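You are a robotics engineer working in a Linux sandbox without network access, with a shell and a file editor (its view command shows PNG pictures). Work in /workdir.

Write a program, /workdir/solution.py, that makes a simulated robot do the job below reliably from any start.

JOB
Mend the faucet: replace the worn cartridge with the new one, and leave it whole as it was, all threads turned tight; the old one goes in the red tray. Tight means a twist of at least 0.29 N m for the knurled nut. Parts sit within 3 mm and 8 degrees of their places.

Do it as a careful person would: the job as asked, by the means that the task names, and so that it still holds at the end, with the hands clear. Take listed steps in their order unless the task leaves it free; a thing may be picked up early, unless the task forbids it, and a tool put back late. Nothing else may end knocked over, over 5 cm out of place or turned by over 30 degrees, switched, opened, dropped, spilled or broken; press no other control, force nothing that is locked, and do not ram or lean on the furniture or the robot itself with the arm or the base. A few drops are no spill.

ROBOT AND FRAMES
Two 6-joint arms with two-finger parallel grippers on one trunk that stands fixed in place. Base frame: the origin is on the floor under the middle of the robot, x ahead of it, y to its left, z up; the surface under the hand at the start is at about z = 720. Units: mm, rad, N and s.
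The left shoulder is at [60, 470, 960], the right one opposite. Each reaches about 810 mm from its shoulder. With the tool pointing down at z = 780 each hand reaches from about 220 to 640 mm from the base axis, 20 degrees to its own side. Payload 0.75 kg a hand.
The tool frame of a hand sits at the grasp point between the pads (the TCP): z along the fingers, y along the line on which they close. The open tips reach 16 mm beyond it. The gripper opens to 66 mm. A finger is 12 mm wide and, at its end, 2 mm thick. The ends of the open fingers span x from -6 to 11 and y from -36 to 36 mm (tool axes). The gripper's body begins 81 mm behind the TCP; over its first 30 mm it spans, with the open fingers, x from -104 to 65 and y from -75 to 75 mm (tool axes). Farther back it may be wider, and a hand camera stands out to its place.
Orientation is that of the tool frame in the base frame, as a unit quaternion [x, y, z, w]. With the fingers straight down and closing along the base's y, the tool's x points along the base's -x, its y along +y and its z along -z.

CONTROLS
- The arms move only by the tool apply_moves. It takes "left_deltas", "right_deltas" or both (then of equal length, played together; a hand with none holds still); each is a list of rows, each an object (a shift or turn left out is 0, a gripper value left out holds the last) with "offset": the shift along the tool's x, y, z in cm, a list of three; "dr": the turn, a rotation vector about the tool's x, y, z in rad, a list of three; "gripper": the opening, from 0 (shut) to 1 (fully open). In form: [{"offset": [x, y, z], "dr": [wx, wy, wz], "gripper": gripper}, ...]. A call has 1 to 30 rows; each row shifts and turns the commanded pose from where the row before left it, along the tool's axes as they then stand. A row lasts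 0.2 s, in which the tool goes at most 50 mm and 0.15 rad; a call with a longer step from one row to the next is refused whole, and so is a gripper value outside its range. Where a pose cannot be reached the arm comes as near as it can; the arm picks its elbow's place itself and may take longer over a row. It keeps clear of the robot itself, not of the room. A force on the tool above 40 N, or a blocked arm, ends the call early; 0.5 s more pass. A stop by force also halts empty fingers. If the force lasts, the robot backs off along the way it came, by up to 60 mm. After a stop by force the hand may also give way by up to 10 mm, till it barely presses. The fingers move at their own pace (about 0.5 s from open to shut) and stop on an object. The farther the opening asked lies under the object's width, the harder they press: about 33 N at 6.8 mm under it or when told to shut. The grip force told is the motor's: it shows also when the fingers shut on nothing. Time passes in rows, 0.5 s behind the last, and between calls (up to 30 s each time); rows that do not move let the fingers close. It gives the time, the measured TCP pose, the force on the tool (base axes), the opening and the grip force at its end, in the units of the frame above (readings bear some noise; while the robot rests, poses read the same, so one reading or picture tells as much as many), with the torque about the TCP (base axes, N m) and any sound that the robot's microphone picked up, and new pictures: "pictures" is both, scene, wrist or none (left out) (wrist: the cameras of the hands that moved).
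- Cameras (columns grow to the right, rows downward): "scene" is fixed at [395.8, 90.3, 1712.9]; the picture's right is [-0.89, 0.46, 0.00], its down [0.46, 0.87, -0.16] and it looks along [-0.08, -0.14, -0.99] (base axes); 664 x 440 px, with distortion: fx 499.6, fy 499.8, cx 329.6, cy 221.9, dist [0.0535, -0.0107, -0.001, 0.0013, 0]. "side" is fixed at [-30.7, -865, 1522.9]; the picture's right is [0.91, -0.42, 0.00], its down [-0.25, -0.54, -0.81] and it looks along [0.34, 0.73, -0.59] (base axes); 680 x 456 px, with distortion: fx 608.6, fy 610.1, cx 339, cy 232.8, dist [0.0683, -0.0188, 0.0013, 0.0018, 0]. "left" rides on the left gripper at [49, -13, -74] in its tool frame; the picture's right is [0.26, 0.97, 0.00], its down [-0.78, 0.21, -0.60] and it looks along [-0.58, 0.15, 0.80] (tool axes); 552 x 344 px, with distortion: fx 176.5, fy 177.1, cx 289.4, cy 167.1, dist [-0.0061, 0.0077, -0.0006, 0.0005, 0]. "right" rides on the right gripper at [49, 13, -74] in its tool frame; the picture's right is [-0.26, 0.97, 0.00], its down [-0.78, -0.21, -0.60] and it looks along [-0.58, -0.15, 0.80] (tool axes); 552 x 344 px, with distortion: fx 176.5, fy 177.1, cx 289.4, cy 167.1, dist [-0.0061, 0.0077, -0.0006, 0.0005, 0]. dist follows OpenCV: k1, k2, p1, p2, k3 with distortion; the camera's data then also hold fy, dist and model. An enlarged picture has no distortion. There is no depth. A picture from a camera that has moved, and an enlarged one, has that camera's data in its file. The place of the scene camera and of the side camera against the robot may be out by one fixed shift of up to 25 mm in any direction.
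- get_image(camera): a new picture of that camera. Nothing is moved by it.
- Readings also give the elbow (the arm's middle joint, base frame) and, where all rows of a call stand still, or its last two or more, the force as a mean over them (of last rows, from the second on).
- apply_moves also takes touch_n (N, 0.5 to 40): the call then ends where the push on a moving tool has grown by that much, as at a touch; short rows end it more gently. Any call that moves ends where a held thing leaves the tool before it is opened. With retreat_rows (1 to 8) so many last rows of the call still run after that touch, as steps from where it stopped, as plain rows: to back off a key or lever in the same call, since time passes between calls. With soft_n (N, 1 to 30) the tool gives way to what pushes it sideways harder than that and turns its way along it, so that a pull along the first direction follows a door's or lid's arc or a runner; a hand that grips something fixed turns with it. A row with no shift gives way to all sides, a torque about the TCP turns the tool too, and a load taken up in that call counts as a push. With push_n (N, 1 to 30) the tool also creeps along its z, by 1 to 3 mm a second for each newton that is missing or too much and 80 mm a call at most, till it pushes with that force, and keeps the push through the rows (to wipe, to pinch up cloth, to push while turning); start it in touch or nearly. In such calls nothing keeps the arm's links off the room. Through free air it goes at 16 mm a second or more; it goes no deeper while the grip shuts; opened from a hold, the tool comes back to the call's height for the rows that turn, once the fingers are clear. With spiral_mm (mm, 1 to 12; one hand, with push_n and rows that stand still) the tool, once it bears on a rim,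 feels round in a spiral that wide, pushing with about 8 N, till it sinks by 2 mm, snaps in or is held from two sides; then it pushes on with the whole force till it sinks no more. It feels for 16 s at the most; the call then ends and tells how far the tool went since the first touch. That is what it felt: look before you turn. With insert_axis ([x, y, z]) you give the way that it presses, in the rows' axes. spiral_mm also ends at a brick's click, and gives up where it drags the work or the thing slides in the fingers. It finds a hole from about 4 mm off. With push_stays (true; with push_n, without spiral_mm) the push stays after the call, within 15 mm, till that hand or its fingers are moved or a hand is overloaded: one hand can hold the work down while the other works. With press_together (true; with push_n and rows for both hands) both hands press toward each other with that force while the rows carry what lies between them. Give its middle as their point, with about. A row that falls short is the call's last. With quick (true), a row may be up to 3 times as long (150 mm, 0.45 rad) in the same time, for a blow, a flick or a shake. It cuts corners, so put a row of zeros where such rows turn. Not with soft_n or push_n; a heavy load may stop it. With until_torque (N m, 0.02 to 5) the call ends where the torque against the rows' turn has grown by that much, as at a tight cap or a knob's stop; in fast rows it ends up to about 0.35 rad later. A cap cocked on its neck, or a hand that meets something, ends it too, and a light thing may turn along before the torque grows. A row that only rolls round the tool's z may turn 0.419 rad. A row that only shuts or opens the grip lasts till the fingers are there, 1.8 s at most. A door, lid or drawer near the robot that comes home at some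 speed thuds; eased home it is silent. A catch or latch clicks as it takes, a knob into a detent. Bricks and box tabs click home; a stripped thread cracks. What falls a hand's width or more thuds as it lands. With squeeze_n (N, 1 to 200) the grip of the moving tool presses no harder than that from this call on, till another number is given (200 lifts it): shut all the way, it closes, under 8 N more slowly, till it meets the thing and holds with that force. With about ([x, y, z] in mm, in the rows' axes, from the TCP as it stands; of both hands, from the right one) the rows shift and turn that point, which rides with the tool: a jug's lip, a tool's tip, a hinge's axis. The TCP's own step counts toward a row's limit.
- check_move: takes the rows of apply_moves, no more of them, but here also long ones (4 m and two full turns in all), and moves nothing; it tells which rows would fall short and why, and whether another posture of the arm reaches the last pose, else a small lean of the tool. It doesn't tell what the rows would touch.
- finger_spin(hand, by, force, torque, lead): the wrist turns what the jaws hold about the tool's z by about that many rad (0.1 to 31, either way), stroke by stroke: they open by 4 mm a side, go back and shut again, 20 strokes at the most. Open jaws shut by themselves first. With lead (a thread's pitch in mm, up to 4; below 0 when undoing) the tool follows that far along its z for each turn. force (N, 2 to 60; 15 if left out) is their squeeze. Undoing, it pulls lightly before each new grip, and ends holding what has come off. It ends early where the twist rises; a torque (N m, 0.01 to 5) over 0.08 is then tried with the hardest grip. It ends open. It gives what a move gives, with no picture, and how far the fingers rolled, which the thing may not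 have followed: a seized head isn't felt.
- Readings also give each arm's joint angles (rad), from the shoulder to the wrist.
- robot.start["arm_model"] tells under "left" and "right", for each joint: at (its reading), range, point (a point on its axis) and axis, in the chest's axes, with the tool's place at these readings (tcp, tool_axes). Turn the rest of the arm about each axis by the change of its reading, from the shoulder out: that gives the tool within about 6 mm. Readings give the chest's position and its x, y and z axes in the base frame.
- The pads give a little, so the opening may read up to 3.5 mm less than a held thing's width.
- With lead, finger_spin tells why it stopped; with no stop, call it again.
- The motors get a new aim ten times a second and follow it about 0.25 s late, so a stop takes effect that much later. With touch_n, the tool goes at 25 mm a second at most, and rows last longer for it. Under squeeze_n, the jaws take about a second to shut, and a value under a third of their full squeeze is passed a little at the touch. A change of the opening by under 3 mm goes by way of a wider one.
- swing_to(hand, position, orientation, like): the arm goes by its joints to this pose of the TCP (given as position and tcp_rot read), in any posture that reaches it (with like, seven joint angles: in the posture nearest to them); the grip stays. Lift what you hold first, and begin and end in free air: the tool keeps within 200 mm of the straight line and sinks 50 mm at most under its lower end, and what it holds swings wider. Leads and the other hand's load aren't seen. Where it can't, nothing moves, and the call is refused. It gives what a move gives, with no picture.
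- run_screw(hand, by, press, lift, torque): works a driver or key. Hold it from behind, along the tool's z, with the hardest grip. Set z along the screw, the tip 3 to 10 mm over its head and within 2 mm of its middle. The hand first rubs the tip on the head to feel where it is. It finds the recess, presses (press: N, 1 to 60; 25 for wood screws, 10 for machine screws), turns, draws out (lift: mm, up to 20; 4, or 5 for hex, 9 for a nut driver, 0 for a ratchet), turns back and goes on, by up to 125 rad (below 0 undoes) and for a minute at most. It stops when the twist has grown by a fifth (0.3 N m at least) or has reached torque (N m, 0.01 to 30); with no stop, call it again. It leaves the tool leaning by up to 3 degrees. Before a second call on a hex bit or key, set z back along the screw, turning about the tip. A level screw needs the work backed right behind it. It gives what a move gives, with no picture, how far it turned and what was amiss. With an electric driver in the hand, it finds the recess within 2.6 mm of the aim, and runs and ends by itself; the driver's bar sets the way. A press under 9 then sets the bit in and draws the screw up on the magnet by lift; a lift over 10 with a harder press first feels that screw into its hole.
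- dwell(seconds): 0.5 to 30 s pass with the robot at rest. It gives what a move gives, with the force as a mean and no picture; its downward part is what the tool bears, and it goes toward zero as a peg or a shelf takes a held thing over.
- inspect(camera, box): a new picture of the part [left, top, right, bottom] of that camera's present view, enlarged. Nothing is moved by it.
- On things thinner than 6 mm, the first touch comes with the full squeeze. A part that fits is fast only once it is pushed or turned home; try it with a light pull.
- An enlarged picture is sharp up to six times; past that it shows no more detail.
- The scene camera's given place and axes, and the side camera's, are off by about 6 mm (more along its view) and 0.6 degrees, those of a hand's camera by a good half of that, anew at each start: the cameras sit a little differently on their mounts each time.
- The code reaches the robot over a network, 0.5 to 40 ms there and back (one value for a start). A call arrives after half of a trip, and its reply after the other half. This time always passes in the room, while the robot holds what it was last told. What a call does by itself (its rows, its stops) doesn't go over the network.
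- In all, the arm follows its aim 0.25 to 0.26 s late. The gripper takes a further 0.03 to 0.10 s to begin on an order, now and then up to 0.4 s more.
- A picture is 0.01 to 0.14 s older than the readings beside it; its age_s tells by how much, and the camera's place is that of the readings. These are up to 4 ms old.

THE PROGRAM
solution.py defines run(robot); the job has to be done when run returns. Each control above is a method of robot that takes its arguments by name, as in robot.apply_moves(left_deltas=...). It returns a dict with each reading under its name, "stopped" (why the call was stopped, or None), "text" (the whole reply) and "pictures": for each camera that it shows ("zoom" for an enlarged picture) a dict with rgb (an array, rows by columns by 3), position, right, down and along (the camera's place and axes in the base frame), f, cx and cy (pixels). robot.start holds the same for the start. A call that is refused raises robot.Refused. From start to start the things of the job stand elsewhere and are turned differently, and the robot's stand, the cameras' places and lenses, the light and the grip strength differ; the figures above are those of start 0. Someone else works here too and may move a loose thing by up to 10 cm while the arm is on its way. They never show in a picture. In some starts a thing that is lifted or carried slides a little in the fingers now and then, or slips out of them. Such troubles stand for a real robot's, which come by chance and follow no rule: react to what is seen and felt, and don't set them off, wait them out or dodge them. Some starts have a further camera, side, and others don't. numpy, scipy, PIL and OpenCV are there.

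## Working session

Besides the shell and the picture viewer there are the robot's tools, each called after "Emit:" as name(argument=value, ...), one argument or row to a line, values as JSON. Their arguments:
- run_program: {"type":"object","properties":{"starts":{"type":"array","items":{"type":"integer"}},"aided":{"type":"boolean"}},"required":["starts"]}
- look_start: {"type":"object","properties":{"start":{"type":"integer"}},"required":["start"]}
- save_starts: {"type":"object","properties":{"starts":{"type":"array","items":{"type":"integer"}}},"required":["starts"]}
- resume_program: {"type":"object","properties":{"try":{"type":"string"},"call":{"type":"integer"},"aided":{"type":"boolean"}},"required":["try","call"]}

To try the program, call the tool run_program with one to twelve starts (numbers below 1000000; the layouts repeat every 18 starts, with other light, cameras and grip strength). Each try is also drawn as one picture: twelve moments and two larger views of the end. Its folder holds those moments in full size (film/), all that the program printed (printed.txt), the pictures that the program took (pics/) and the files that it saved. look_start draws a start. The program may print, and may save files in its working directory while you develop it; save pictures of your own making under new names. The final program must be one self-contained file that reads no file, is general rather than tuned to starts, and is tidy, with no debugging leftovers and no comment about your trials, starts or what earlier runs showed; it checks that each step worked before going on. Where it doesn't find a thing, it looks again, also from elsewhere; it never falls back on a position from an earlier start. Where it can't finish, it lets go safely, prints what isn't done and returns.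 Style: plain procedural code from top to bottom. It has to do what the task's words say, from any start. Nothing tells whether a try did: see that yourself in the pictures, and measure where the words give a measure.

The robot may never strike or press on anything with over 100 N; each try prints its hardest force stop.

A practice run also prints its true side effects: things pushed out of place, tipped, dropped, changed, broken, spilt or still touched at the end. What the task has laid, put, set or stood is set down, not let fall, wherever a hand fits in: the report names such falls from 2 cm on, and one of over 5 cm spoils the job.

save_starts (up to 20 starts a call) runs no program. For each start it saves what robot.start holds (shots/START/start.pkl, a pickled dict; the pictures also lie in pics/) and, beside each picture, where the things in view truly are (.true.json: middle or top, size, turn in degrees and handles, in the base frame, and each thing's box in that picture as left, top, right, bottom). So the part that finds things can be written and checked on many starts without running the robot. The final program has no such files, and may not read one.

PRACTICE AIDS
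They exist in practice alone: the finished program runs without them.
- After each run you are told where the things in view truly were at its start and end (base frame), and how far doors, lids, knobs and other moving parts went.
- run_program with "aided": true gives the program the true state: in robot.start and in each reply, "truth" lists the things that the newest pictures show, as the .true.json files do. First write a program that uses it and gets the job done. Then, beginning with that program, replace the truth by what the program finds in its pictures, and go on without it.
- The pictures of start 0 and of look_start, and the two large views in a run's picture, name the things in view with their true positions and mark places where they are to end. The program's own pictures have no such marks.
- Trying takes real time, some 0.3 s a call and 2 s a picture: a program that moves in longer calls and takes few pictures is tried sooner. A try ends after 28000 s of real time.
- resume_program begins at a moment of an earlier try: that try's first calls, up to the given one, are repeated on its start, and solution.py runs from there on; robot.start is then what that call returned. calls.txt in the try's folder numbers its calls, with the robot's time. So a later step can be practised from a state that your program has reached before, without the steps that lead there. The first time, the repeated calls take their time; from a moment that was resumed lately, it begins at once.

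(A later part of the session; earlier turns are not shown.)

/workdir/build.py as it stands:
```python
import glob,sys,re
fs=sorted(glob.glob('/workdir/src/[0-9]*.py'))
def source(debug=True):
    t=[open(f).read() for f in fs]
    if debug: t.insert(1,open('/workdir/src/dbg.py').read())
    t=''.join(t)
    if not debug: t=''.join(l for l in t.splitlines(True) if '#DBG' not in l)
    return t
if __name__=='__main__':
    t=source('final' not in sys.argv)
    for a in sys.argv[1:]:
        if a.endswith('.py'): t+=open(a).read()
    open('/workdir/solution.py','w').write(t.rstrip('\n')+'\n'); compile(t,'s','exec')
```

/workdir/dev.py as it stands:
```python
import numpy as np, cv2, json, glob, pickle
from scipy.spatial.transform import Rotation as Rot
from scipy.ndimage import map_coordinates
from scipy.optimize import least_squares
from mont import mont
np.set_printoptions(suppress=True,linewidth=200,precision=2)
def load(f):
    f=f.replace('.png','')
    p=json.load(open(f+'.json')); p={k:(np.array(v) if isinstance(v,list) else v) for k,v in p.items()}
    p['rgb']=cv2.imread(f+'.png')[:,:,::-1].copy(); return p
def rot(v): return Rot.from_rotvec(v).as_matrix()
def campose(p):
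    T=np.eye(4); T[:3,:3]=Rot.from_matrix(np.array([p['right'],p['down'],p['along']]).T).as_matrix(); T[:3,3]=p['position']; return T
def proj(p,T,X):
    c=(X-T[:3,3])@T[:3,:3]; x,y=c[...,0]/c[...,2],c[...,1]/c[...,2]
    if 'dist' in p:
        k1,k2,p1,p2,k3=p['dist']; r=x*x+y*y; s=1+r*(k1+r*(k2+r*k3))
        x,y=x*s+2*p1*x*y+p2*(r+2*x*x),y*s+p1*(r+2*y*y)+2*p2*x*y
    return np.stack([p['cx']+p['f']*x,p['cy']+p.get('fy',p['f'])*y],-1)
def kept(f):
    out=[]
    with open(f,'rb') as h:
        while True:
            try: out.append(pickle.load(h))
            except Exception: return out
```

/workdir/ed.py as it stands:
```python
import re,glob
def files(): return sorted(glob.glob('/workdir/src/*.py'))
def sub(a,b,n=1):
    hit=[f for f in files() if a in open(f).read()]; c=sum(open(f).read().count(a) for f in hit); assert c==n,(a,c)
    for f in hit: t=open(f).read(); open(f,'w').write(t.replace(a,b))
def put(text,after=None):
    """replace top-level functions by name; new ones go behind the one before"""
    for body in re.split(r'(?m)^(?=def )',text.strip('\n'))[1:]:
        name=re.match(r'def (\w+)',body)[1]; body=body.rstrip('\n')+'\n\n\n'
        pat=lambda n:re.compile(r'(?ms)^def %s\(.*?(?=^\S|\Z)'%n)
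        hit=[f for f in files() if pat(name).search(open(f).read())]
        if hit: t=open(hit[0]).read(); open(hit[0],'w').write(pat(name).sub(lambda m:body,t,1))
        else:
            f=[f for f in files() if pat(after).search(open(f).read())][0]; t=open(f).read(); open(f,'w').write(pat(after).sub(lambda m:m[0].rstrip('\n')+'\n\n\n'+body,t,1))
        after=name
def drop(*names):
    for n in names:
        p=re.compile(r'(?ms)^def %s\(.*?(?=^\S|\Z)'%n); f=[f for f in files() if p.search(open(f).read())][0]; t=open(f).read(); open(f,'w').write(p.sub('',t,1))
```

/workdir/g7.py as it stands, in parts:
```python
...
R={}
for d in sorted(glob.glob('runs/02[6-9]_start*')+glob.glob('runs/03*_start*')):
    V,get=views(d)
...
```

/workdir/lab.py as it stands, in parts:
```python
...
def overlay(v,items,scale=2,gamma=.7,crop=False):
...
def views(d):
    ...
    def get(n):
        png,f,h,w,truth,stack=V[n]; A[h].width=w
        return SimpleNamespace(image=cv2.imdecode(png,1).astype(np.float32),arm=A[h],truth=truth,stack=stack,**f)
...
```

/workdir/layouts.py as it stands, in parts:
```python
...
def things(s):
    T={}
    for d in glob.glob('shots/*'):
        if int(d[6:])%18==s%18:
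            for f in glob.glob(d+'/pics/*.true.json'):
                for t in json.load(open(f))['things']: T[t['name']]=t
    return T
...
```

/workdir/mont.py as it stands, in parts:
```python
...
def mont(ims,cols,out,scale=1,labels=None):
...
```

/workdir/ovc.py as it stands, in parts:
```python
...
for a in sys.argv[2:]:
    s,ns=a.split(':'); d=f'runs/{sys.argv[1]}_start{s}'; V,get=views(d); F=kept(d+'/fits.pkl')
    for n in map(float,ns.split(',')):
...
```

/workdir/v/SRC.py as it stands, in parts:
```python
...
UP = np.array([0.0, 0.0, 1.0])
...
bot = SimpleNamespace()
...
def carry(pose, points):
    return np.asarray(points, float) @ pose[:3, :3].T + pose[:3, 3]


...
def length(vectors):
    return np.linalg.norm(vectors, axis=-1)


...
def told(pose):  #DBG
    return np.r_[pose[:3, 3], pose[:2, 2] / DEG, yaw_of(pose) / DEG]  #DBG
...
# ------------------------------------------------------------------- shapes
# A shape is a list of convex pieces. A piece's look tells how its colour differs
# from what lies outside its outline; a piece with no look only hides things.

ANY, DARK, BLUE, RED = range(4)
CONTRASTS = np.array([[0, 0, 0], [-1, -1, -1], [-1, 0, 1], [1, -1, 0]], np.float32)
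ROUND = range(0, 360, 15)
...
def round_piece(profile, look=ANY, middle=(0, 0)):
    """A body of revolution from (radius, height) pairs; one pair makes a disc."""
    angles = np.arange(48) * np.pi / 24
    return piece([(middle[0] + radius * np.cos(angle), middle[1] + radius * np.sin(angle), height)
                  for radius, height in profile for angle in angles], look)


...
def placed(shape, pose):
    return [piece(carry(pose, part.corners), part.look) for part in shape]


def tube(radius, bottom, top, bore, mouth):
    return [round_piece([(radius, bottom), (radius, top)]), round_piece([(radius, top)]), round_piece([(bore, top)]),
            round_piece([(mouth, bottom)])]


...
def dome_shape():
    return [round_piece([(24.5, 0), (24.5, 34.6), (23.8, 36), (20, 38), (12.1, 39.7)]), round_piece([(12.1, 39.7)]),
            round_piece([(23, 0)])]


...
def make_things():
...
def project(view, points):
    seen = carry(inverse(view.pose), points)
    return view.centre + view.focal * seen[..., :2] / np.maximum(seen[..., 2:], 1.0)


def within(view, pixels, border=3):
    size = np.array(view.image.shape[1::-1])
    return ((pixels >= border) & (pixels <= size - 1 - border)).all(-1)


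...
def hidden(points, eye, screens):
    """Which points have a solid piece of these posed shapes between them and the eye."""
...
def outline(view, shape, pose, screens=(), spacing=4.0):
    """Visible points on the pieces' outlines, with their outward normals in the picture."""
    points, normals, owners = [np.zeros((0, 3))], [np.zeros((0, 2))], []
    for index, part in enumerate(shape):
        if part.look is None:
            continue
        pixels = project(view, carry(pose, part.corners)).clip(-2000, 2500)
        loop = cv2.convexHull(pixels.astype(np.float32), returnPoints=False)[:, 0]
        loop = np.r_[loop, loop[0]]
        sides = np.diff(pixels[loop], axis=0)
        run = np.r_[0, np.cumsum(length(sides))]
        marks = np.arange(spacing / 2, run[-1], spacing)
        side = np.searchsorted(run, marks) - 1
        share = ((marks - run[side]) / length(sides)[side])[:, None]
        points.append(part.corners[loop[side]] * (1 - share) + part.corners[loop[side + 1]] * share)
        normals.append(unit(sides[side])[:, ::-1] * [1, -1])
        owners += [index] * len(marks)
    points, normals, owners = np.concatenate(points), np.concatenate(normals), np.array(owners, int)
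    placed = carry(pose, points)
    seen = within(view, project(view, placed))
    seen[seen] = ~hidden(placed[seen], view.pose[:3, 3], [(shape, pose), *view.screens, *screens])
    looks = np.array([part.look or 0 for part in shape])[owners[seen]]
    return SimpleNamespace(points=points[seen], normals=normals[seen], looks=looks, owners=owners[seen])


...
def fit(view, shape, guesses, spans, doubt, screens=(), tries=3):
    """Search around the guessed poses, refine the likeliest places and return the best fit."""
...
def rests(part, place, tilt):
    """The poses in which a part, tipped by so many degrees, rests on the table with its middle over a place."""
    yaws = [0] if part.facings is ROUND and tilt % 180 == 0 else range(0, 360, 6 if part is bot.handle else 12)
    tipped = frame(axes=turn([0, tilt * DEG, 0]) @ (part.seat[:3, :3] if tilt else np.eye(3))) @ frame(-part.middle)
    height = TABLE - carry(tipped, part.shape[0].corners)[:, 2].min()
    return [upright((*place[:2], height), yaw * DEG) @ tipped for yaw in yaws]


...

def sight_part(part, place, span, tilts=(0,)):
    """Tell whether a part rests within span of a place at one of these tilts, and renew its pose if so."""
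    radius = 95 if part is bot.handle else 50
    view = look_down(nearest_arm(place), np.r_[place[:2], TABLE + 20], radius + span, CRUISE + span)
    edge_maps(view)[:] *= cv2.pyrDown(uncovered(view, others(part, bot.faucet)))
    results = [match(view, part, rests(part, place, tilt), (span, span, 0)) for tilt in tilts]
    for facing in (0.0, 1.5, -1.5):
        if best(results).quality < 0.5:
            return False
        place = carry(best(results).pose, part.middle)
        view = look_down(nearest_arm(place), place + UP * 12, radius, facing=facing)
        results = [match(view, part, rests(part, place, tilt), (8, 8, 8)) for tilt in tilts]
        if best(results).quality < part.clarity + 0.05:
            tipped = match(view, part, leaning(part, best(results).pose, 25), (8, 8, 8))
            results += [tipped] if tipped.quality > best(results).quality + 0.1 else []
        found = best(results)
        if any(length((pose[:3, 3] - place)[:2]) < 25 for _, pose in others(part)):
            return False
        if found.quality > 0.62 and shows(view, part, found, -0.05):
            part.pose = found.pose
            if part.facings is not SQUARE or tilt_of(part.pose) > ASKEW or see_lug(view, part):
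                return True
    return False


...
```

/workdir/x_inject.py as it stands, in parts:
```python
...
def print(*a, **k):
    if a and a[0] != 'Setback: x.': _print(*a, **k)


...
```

```bash
cd /workdir && cat > g8.py <<'E'
from lab import *
import glob,itertools
D=[]
for d in sorted(glob.glob('runs/02[5-9]_start*')+glob.glob('runs/03*_start*')):
    try: V,get=views(d)
    except Exception as e: print(d,e); continue
    for (n,name),F in itertools.groupby(kept(d+'/fits.pkl'),lambda x:x[:2]):
        F=list(F)
        if 'sight_part' not in V[n][5] or name not in('handle','nut','dome') or F[0][3][1][2]!=8: continue
        t=[t for k,t in V[n][4].items() if name in k]
        p=[x for x in bot.parts if x.name==name][0]
        if not t or length((t[0]['centre']-carry(F[0][2].pose,p.middle))[:2])>(45 if name=='handle' else 20): k='none'
        else: k=int(round(t[0]['tilt']/45)*45)
        v=get(n); v.width=v.arm.width
        D.append((d[5:],n,name,k,v,carry(F[0][3][0][0],p.middle),F[0][3][2],t[0] if t else None))
pickle.dump(D,open('ud.pkl','wb'))
import collections; print(collections.Counter((x[2],x[3]) for x in D))
ims=[];L=[]
for x in [x for x in D if x[2]=='dome']:
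    v=x[4]; c=project(v,x[5]+UP*10); r=int(v.focal*42/240); im=cv2.getRectSubPix((255*(v.image[:,:,::-1]/255)**.7).astype(np.uint8),(2*r,2*r),tuple(c)); ims.append(cv2.resize(im,(200,200))); L.append(f'{x[0]}:{x[1]} {x[3]}'.replace('start',''))
mont(ims,7,'v/a.png',1,L)
E
python3 g8.py
```

```text
Counter({('handle', 0): 34, ('dome', 0): 29, ('nut', 0): 27, ('handle', 'none'): 16, ('handle', 90): 13, ('nut', 'none'): 6, ('handle', 180): 5, ('nut', 45): 1, ('nut', 180): 1, ('dome', 180): 1})
```

View /workdir/v/a.png

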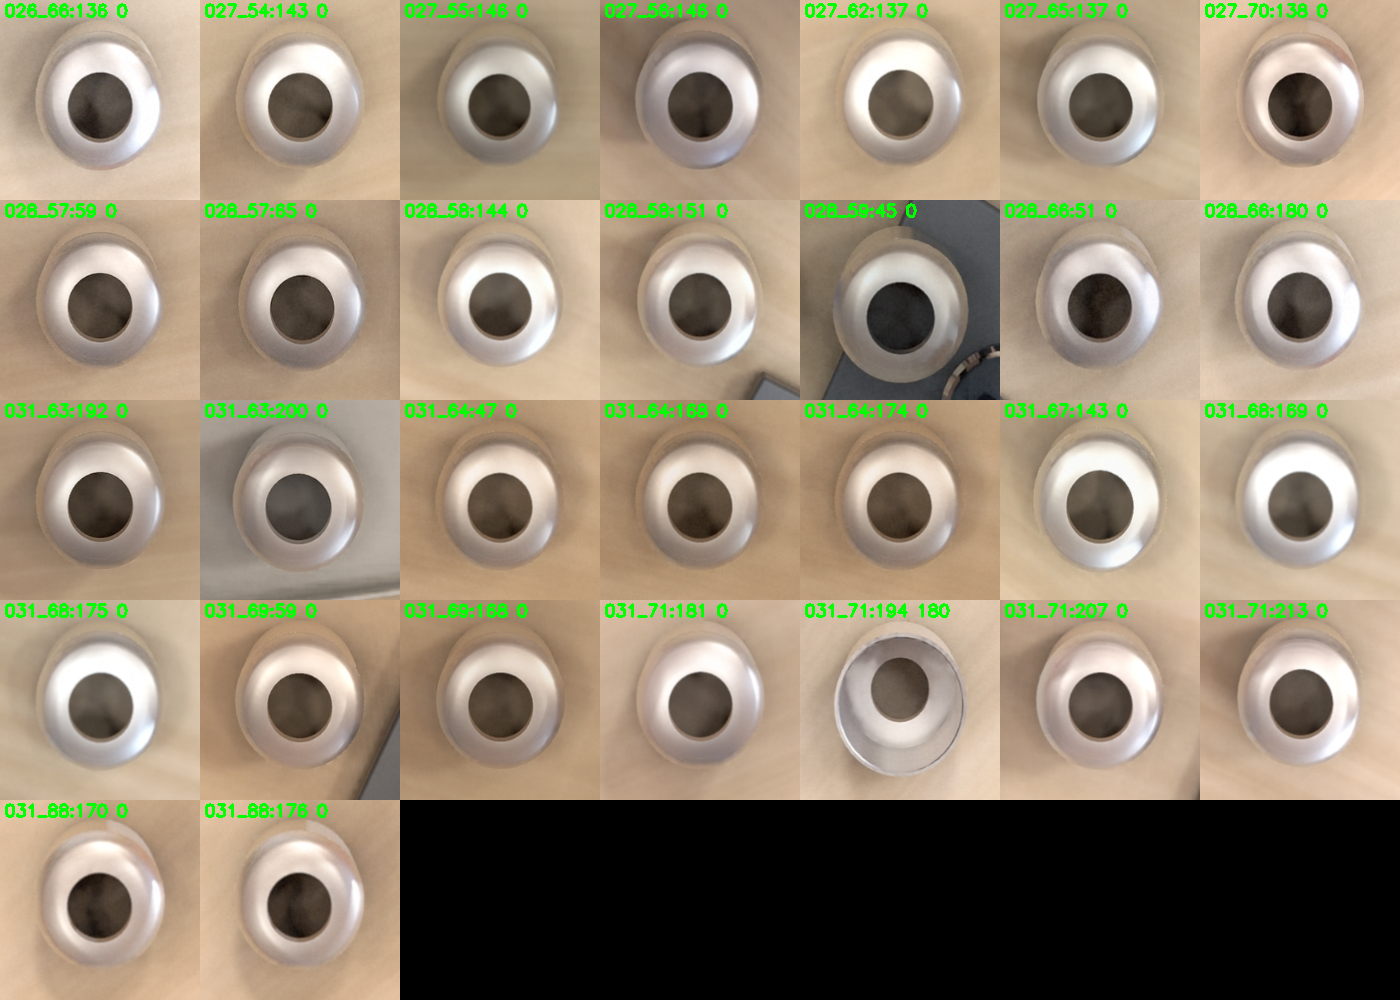

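```bash
cd /workdir && cp -r src old/src5 && cat > e1.py <<'E'
from ed import *
sub('''# A shape is a list of convex pieces. A piece's look tells how its colour differs
# from what lies outside its outline; a piece with no look only hides things.

ANY, DARK, BLUE, RED = range(4)
CONTRASTS = np.array([[0, 0, 0], [-1, -1, -1], [-1, 0, 1], [1, -1, 0]], np.float32)''',
'''# A shape is a list of convex pieces. A piece's look tells how its colour differs from what lies
# outside its outline. A hole shows from both ends; a piece with no look only hides things.

ANY, DARK, BLUE, RED, HOLE = range(5)
CONTRASTS = np.array([[0, 0, 0], [-1, -1, -1], [-1, 0, 1], [1, -1, 0], [0, 0, 0]], np.float32)''')
sub('''round_piece([(radius, top)]), round_piece([(bore, top)]),
            round_piece([(mouth, bottom)])]''','''round_piece([(radius, top)]),
            round_piece([(bore, top)], HOLE if mouth > bore else ANY), round_piece([(mouth, bottom)])]''')
sub('''(12.1, 39.7)]), round_piece([(12.1, 39.7)]),
            round_piece([(23, 0)])]''','''(12.1, 39.7)]),
            round_piece([(12.1, 39.7)], HOLE), round_piece([(23, 0)])]''')
sub('''    placed = carry(pose, points)
    seen = within(view, project(view, placed))
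    seen[seen] = ~hidden(placed[seen], view.pose[:3, 3], [(shape, pose), *view.screens, *screens])
    looks = np.array([part.look or 0 for part in shape])[owners[seen]]
    return SimpleNamespace(points=points[seen], normals=normals[seen], looks=looks, owners=owners[seen])''',
'''    places, eye, looks = carry(pose, points), view.pose[:3, 3], np.array([part.look or 0 for part in shape])[owners]
    seen = within(view, project(view, places)) & ~hidden(places, eye, [*view.screens, *screens])
    seen &= (looks == HOLE) | ~hidden(places, eye, [(shape, pose)])
    return SimpleNamespace(points=points[seen], normals=normals[seen], looks=looks[seen])''')
E
python3 e1.py; cat > g9.py <<'E'
from lab import *
make_things(); D=pickle.load(open('ud.pkl','rb')); R={}
for d,n,name,k,v,place,screens,t in D:
    v.maps=None
    for p in (bot.dome,bot.nut,bot.handle):
        if p is bot.handle and name!='handle': continue
        if p.name!=name and len(R.get((p.name,'on',name,k),[]))>9: continue
        row=[]
        for tilt in (0,180):
            tl=.08 if p is bot.handle or tilt else .005
            f=fit(v,p.shape,rests(p,place,tilt),(8,8,8),[50,50,5,tl,tl,.2],screens if p.name==name else [],5); row.append(f.quality)
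        row.append(row[0]-row[1])
        R.setdefault((p.name,'on',name,k),[]).append(row)
    v.maps=None
for k,r in sorted(R.items(),key=str): print(k,len(r),*np.percentile(r,[0,10,50,100],axis=0).T.round(2))
E
time python3 g9.py
```

```text
('dome', 'on', 'dome', 0) 29 [0.56 0.76 0.84 0.94] [0.5  0.52 0.58 0.64] [-0.02  0.22  0.27  0.37]
('dome', 'on', 'dome', 180) 1 [0.63 0.63 0.63 0.63] [0.82 0.82 0.82 0.82] [-0.19 -0.19 -0.19 -0.19]
('dome', 'on', 'handle', 'none') 10 [0.22 0.27 0.41 0.52] [0.19 0.25 0.47 0.54] [-0.12 -0.06 -0.01  0.02]
('dome', 'on', 'handle', 0) 10 [0.37 0.37 0.46 0.5 ] [0.4  0.43 0.49 0.53] [-0.09 -0.07 -0.04  0.01]
('dome', 'on', 'handle', 180) 5 [0.44 0.44 0.46 0.49] [0.48 0.48 0.49 0.52] [-0.08 -0.06 -0.02 -0.  ]
('dome', 'on', 'handle', 90) 10 [0.21 0.24 0.36 0.41] [0.2  0.23 0.33 0.41] [-0.07 -0.03  0.    0.06]
('dome', 'on', 'nut', 'none') 6 [0.3  0.3  0.33 0.53] [0.28 0.3  0.33 0.44] [-0.08 -0.05  0.02  0.09]
('dome', 'on', 'nut', 0) 10 [0.35 0.36 0.42 0.67] [0.31 0.45 0.51 0.58] [-0.15 -0.15 -0.1   0.18]
('dome', 'on', 'nut', 180) 1 [0.46 0.46 0.46 0.46] [0.38 0.38 0.38 0.38] [0.07 0.07 0.07 0.07]
('dome', 'on', 'nut', 45) 1 [0.45 0.45 0.45 0.45] [0.4 0.4 0.4 0.4] [0.05 0.05 0.05 0.05]
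('handle', 'on', 'handle', 'none') 16 [0.38 0.39 0.44 0.61] [0.28 0.35 0.47 0.81] [-0.2  -0.07 -0.05  0.1 ]
('handle', 'on', 'handle', 0) 34 [0.73 0.74 0.77 0.84] [0.63 0.67 0.7  0.76] [0.02 0.04 0.08 0.2 ]
('handle', 'on', 'handle', 180) 5 [0.58 0.59 0.71 0.73] [0.77 0.77 0.82 0.83] [-0.19 -0.19 -0.12 -0.09]
('handle', 'on', 'handle', 90) 13 [0.22 0.27 0.46 0.57] [0.24 0.27 0.47 0.56] [-0.1  -0.05 -0.02  0.11]
('nut', 'on', 'dome', 0) 10 [0.54 0.56 0.63 0.72] [0.46 0.46 0.51 0.56] [0.02 0.04 0.13 0.21]
('nut', 'on', 'dome', 180) 1 [0.48 0.48 0.48 0.48] [0.48 0.48 0.48 0.48] [-0.01 -0.01 -0.01 -0.01]
('nut', 'on', 'handle', 'none') 10 [0.24 0.27 0.47 0.61] [0.2  0.28 0.48 0.57] [-0.05 -0.03 -0.02  0.04]
('nut', 'on', 'handle', 0) 10 [0.5  0.51 0.58 0.65] [0.59 0.6  0.67 0.75] [-0.17 -0.15 -0.1  -0.01]
('nut', 'on', 'handle', 180) 5 [0.55 0.56 0.56 0.65] [0.61 0.62 0.63 0.65] [-0.09 -0.08 -0.07  0.01]
('nut', 'on', 'handle', 90) 10 [0.18 0.22 0.37 0.49] [0.16 0.2  0.35 0.52] [-0.05 -0.05 -0.01  0.06]
('nut', 'on', 'nut', 'none') 6 [0.3  0.33 0.39 0.56] [0.29 0.3  0.38 0.82] [-0.33 -0.17  0.01  0.12]
('nut', 'on', 'nut', 0) 27 [0.87 0.89 0.92 0.93] [0.39 0.43 0.46 0.5 ] [0.39 0.42 0.44 0.52]
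('nut', 'on', 'nut', 180) 1 [0.74 0.74 0.74 0.74] [0.75 0.75 0.75 0.75] [-0.01 -0.01 -0.01 -0.01]
('nut', 'on', 'nut', 45) 1 [0.49 0.49 0.49 0.49] [0.45 0.45 0.45 0.45] [0.04 0.04 0.04 0.04]
real	2m45.254s
user	2m37.074s
sys	0m1.472s
```

```bash
cd /workdir && cat > g10.py <<'E'
from lab import *
make_things(); D=pickle.load(open('ud.pkl','rb')); ims=[];L=[]
for d,n,name,k,v,place,screens,t in D:
    if not (name=='nut' and k in(180,'none') or name=='dome' and d=='031_start71' and n in(181,194)): continue
    p=getattr(bot,name); v.maps=None; fs=[]
    for tilt in (0,180):
        tl=.08 if p is bot.handle or tilt else .005
        fs.append(fit(v,p.shape,rests(p,place,tilt),(8,8,8),[50,50,5,tl,tl,.2],screens,5))
    if max(f.quality for f in fs)<.55: continue
    for f in fs:
        im=overlay(v,[f],scale=3,crop=True); kk=330/max(im.shape[:2]); im=cv2.resize(im,None,fx=kk,fy=kk,interpolation=cv2.INTER_AREA); o=np.zeros((332,332,3),np.uint8); o[:im.shape[0],:im.shape[1]]=im; ims.append(o); L.append(f'{d[:3]}_{d[9:]}:{n} {f.quality:.2f}')
        print(d,n,name,f.quality,told(f.pose),t and (t['centre'],t['tilt']))
mont(ims,4,'v/a.png',1,L)
E
python3 g10.py
```

```text
028_start61 70 nut 0.48453257043614206 [ 307.57 -361.24  705.94   -0.04    0.     -6.01] ([186.0, -420.0, 734.0], 180)
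028_start61 70 nut 0.8166850866495334 [ 308.2  -360.89  740.99    2.66    0.58    0.04] ([186.0, -420.0, 734.0], 180)
028_start61 87 nut 0.5596613355223732 [647.19 130.72 717.63   0.01  -0.01  -7.56] ([186.0, -420.0, 734.0], 180)
028_start61 87 nut 0.43488138840176926 [649.13 130.6  746.37  -1.24  -1.28   0.64] ([186.0, -420.0, 734.0], 180)
031_start68 60 nut 0.7387317835416931 [ 382.7  -225.83  720.32    0.5     0.12    0.73] ([382.0, -227.0, 734.0], 180)
031_start68 60 nut 0.7526859171629762 [ 381.97 -226.13  751.84    0.89    0.29    0.08] ([382.0, -227.0, 734.0], 180)
031_start71 181 dome 0.561342999051031 [ 469.25 -534.38  718.32   -0.17    0.07    1.76] ([462.0, -536.0, 739.0], 0)
031_start71 181 dome 0.5780027594040102 [ 469.11 -534.38  757.89    0.03    0.23   -1.2 ] ([462.0, -536.0, 739.0], 0)
031_start71 194 dome 0.6325891815136693 [286.77  12.08 726.26  -0.14   0.03  -0.44] ([277.0, 12.0, 739.0], 180)
031_start71 194 dome 0.8178069546274124 [286.68  12.31 766.2   -0.22   0.03   0.14] ([277.0, 12.0, 739.0], 180)
```

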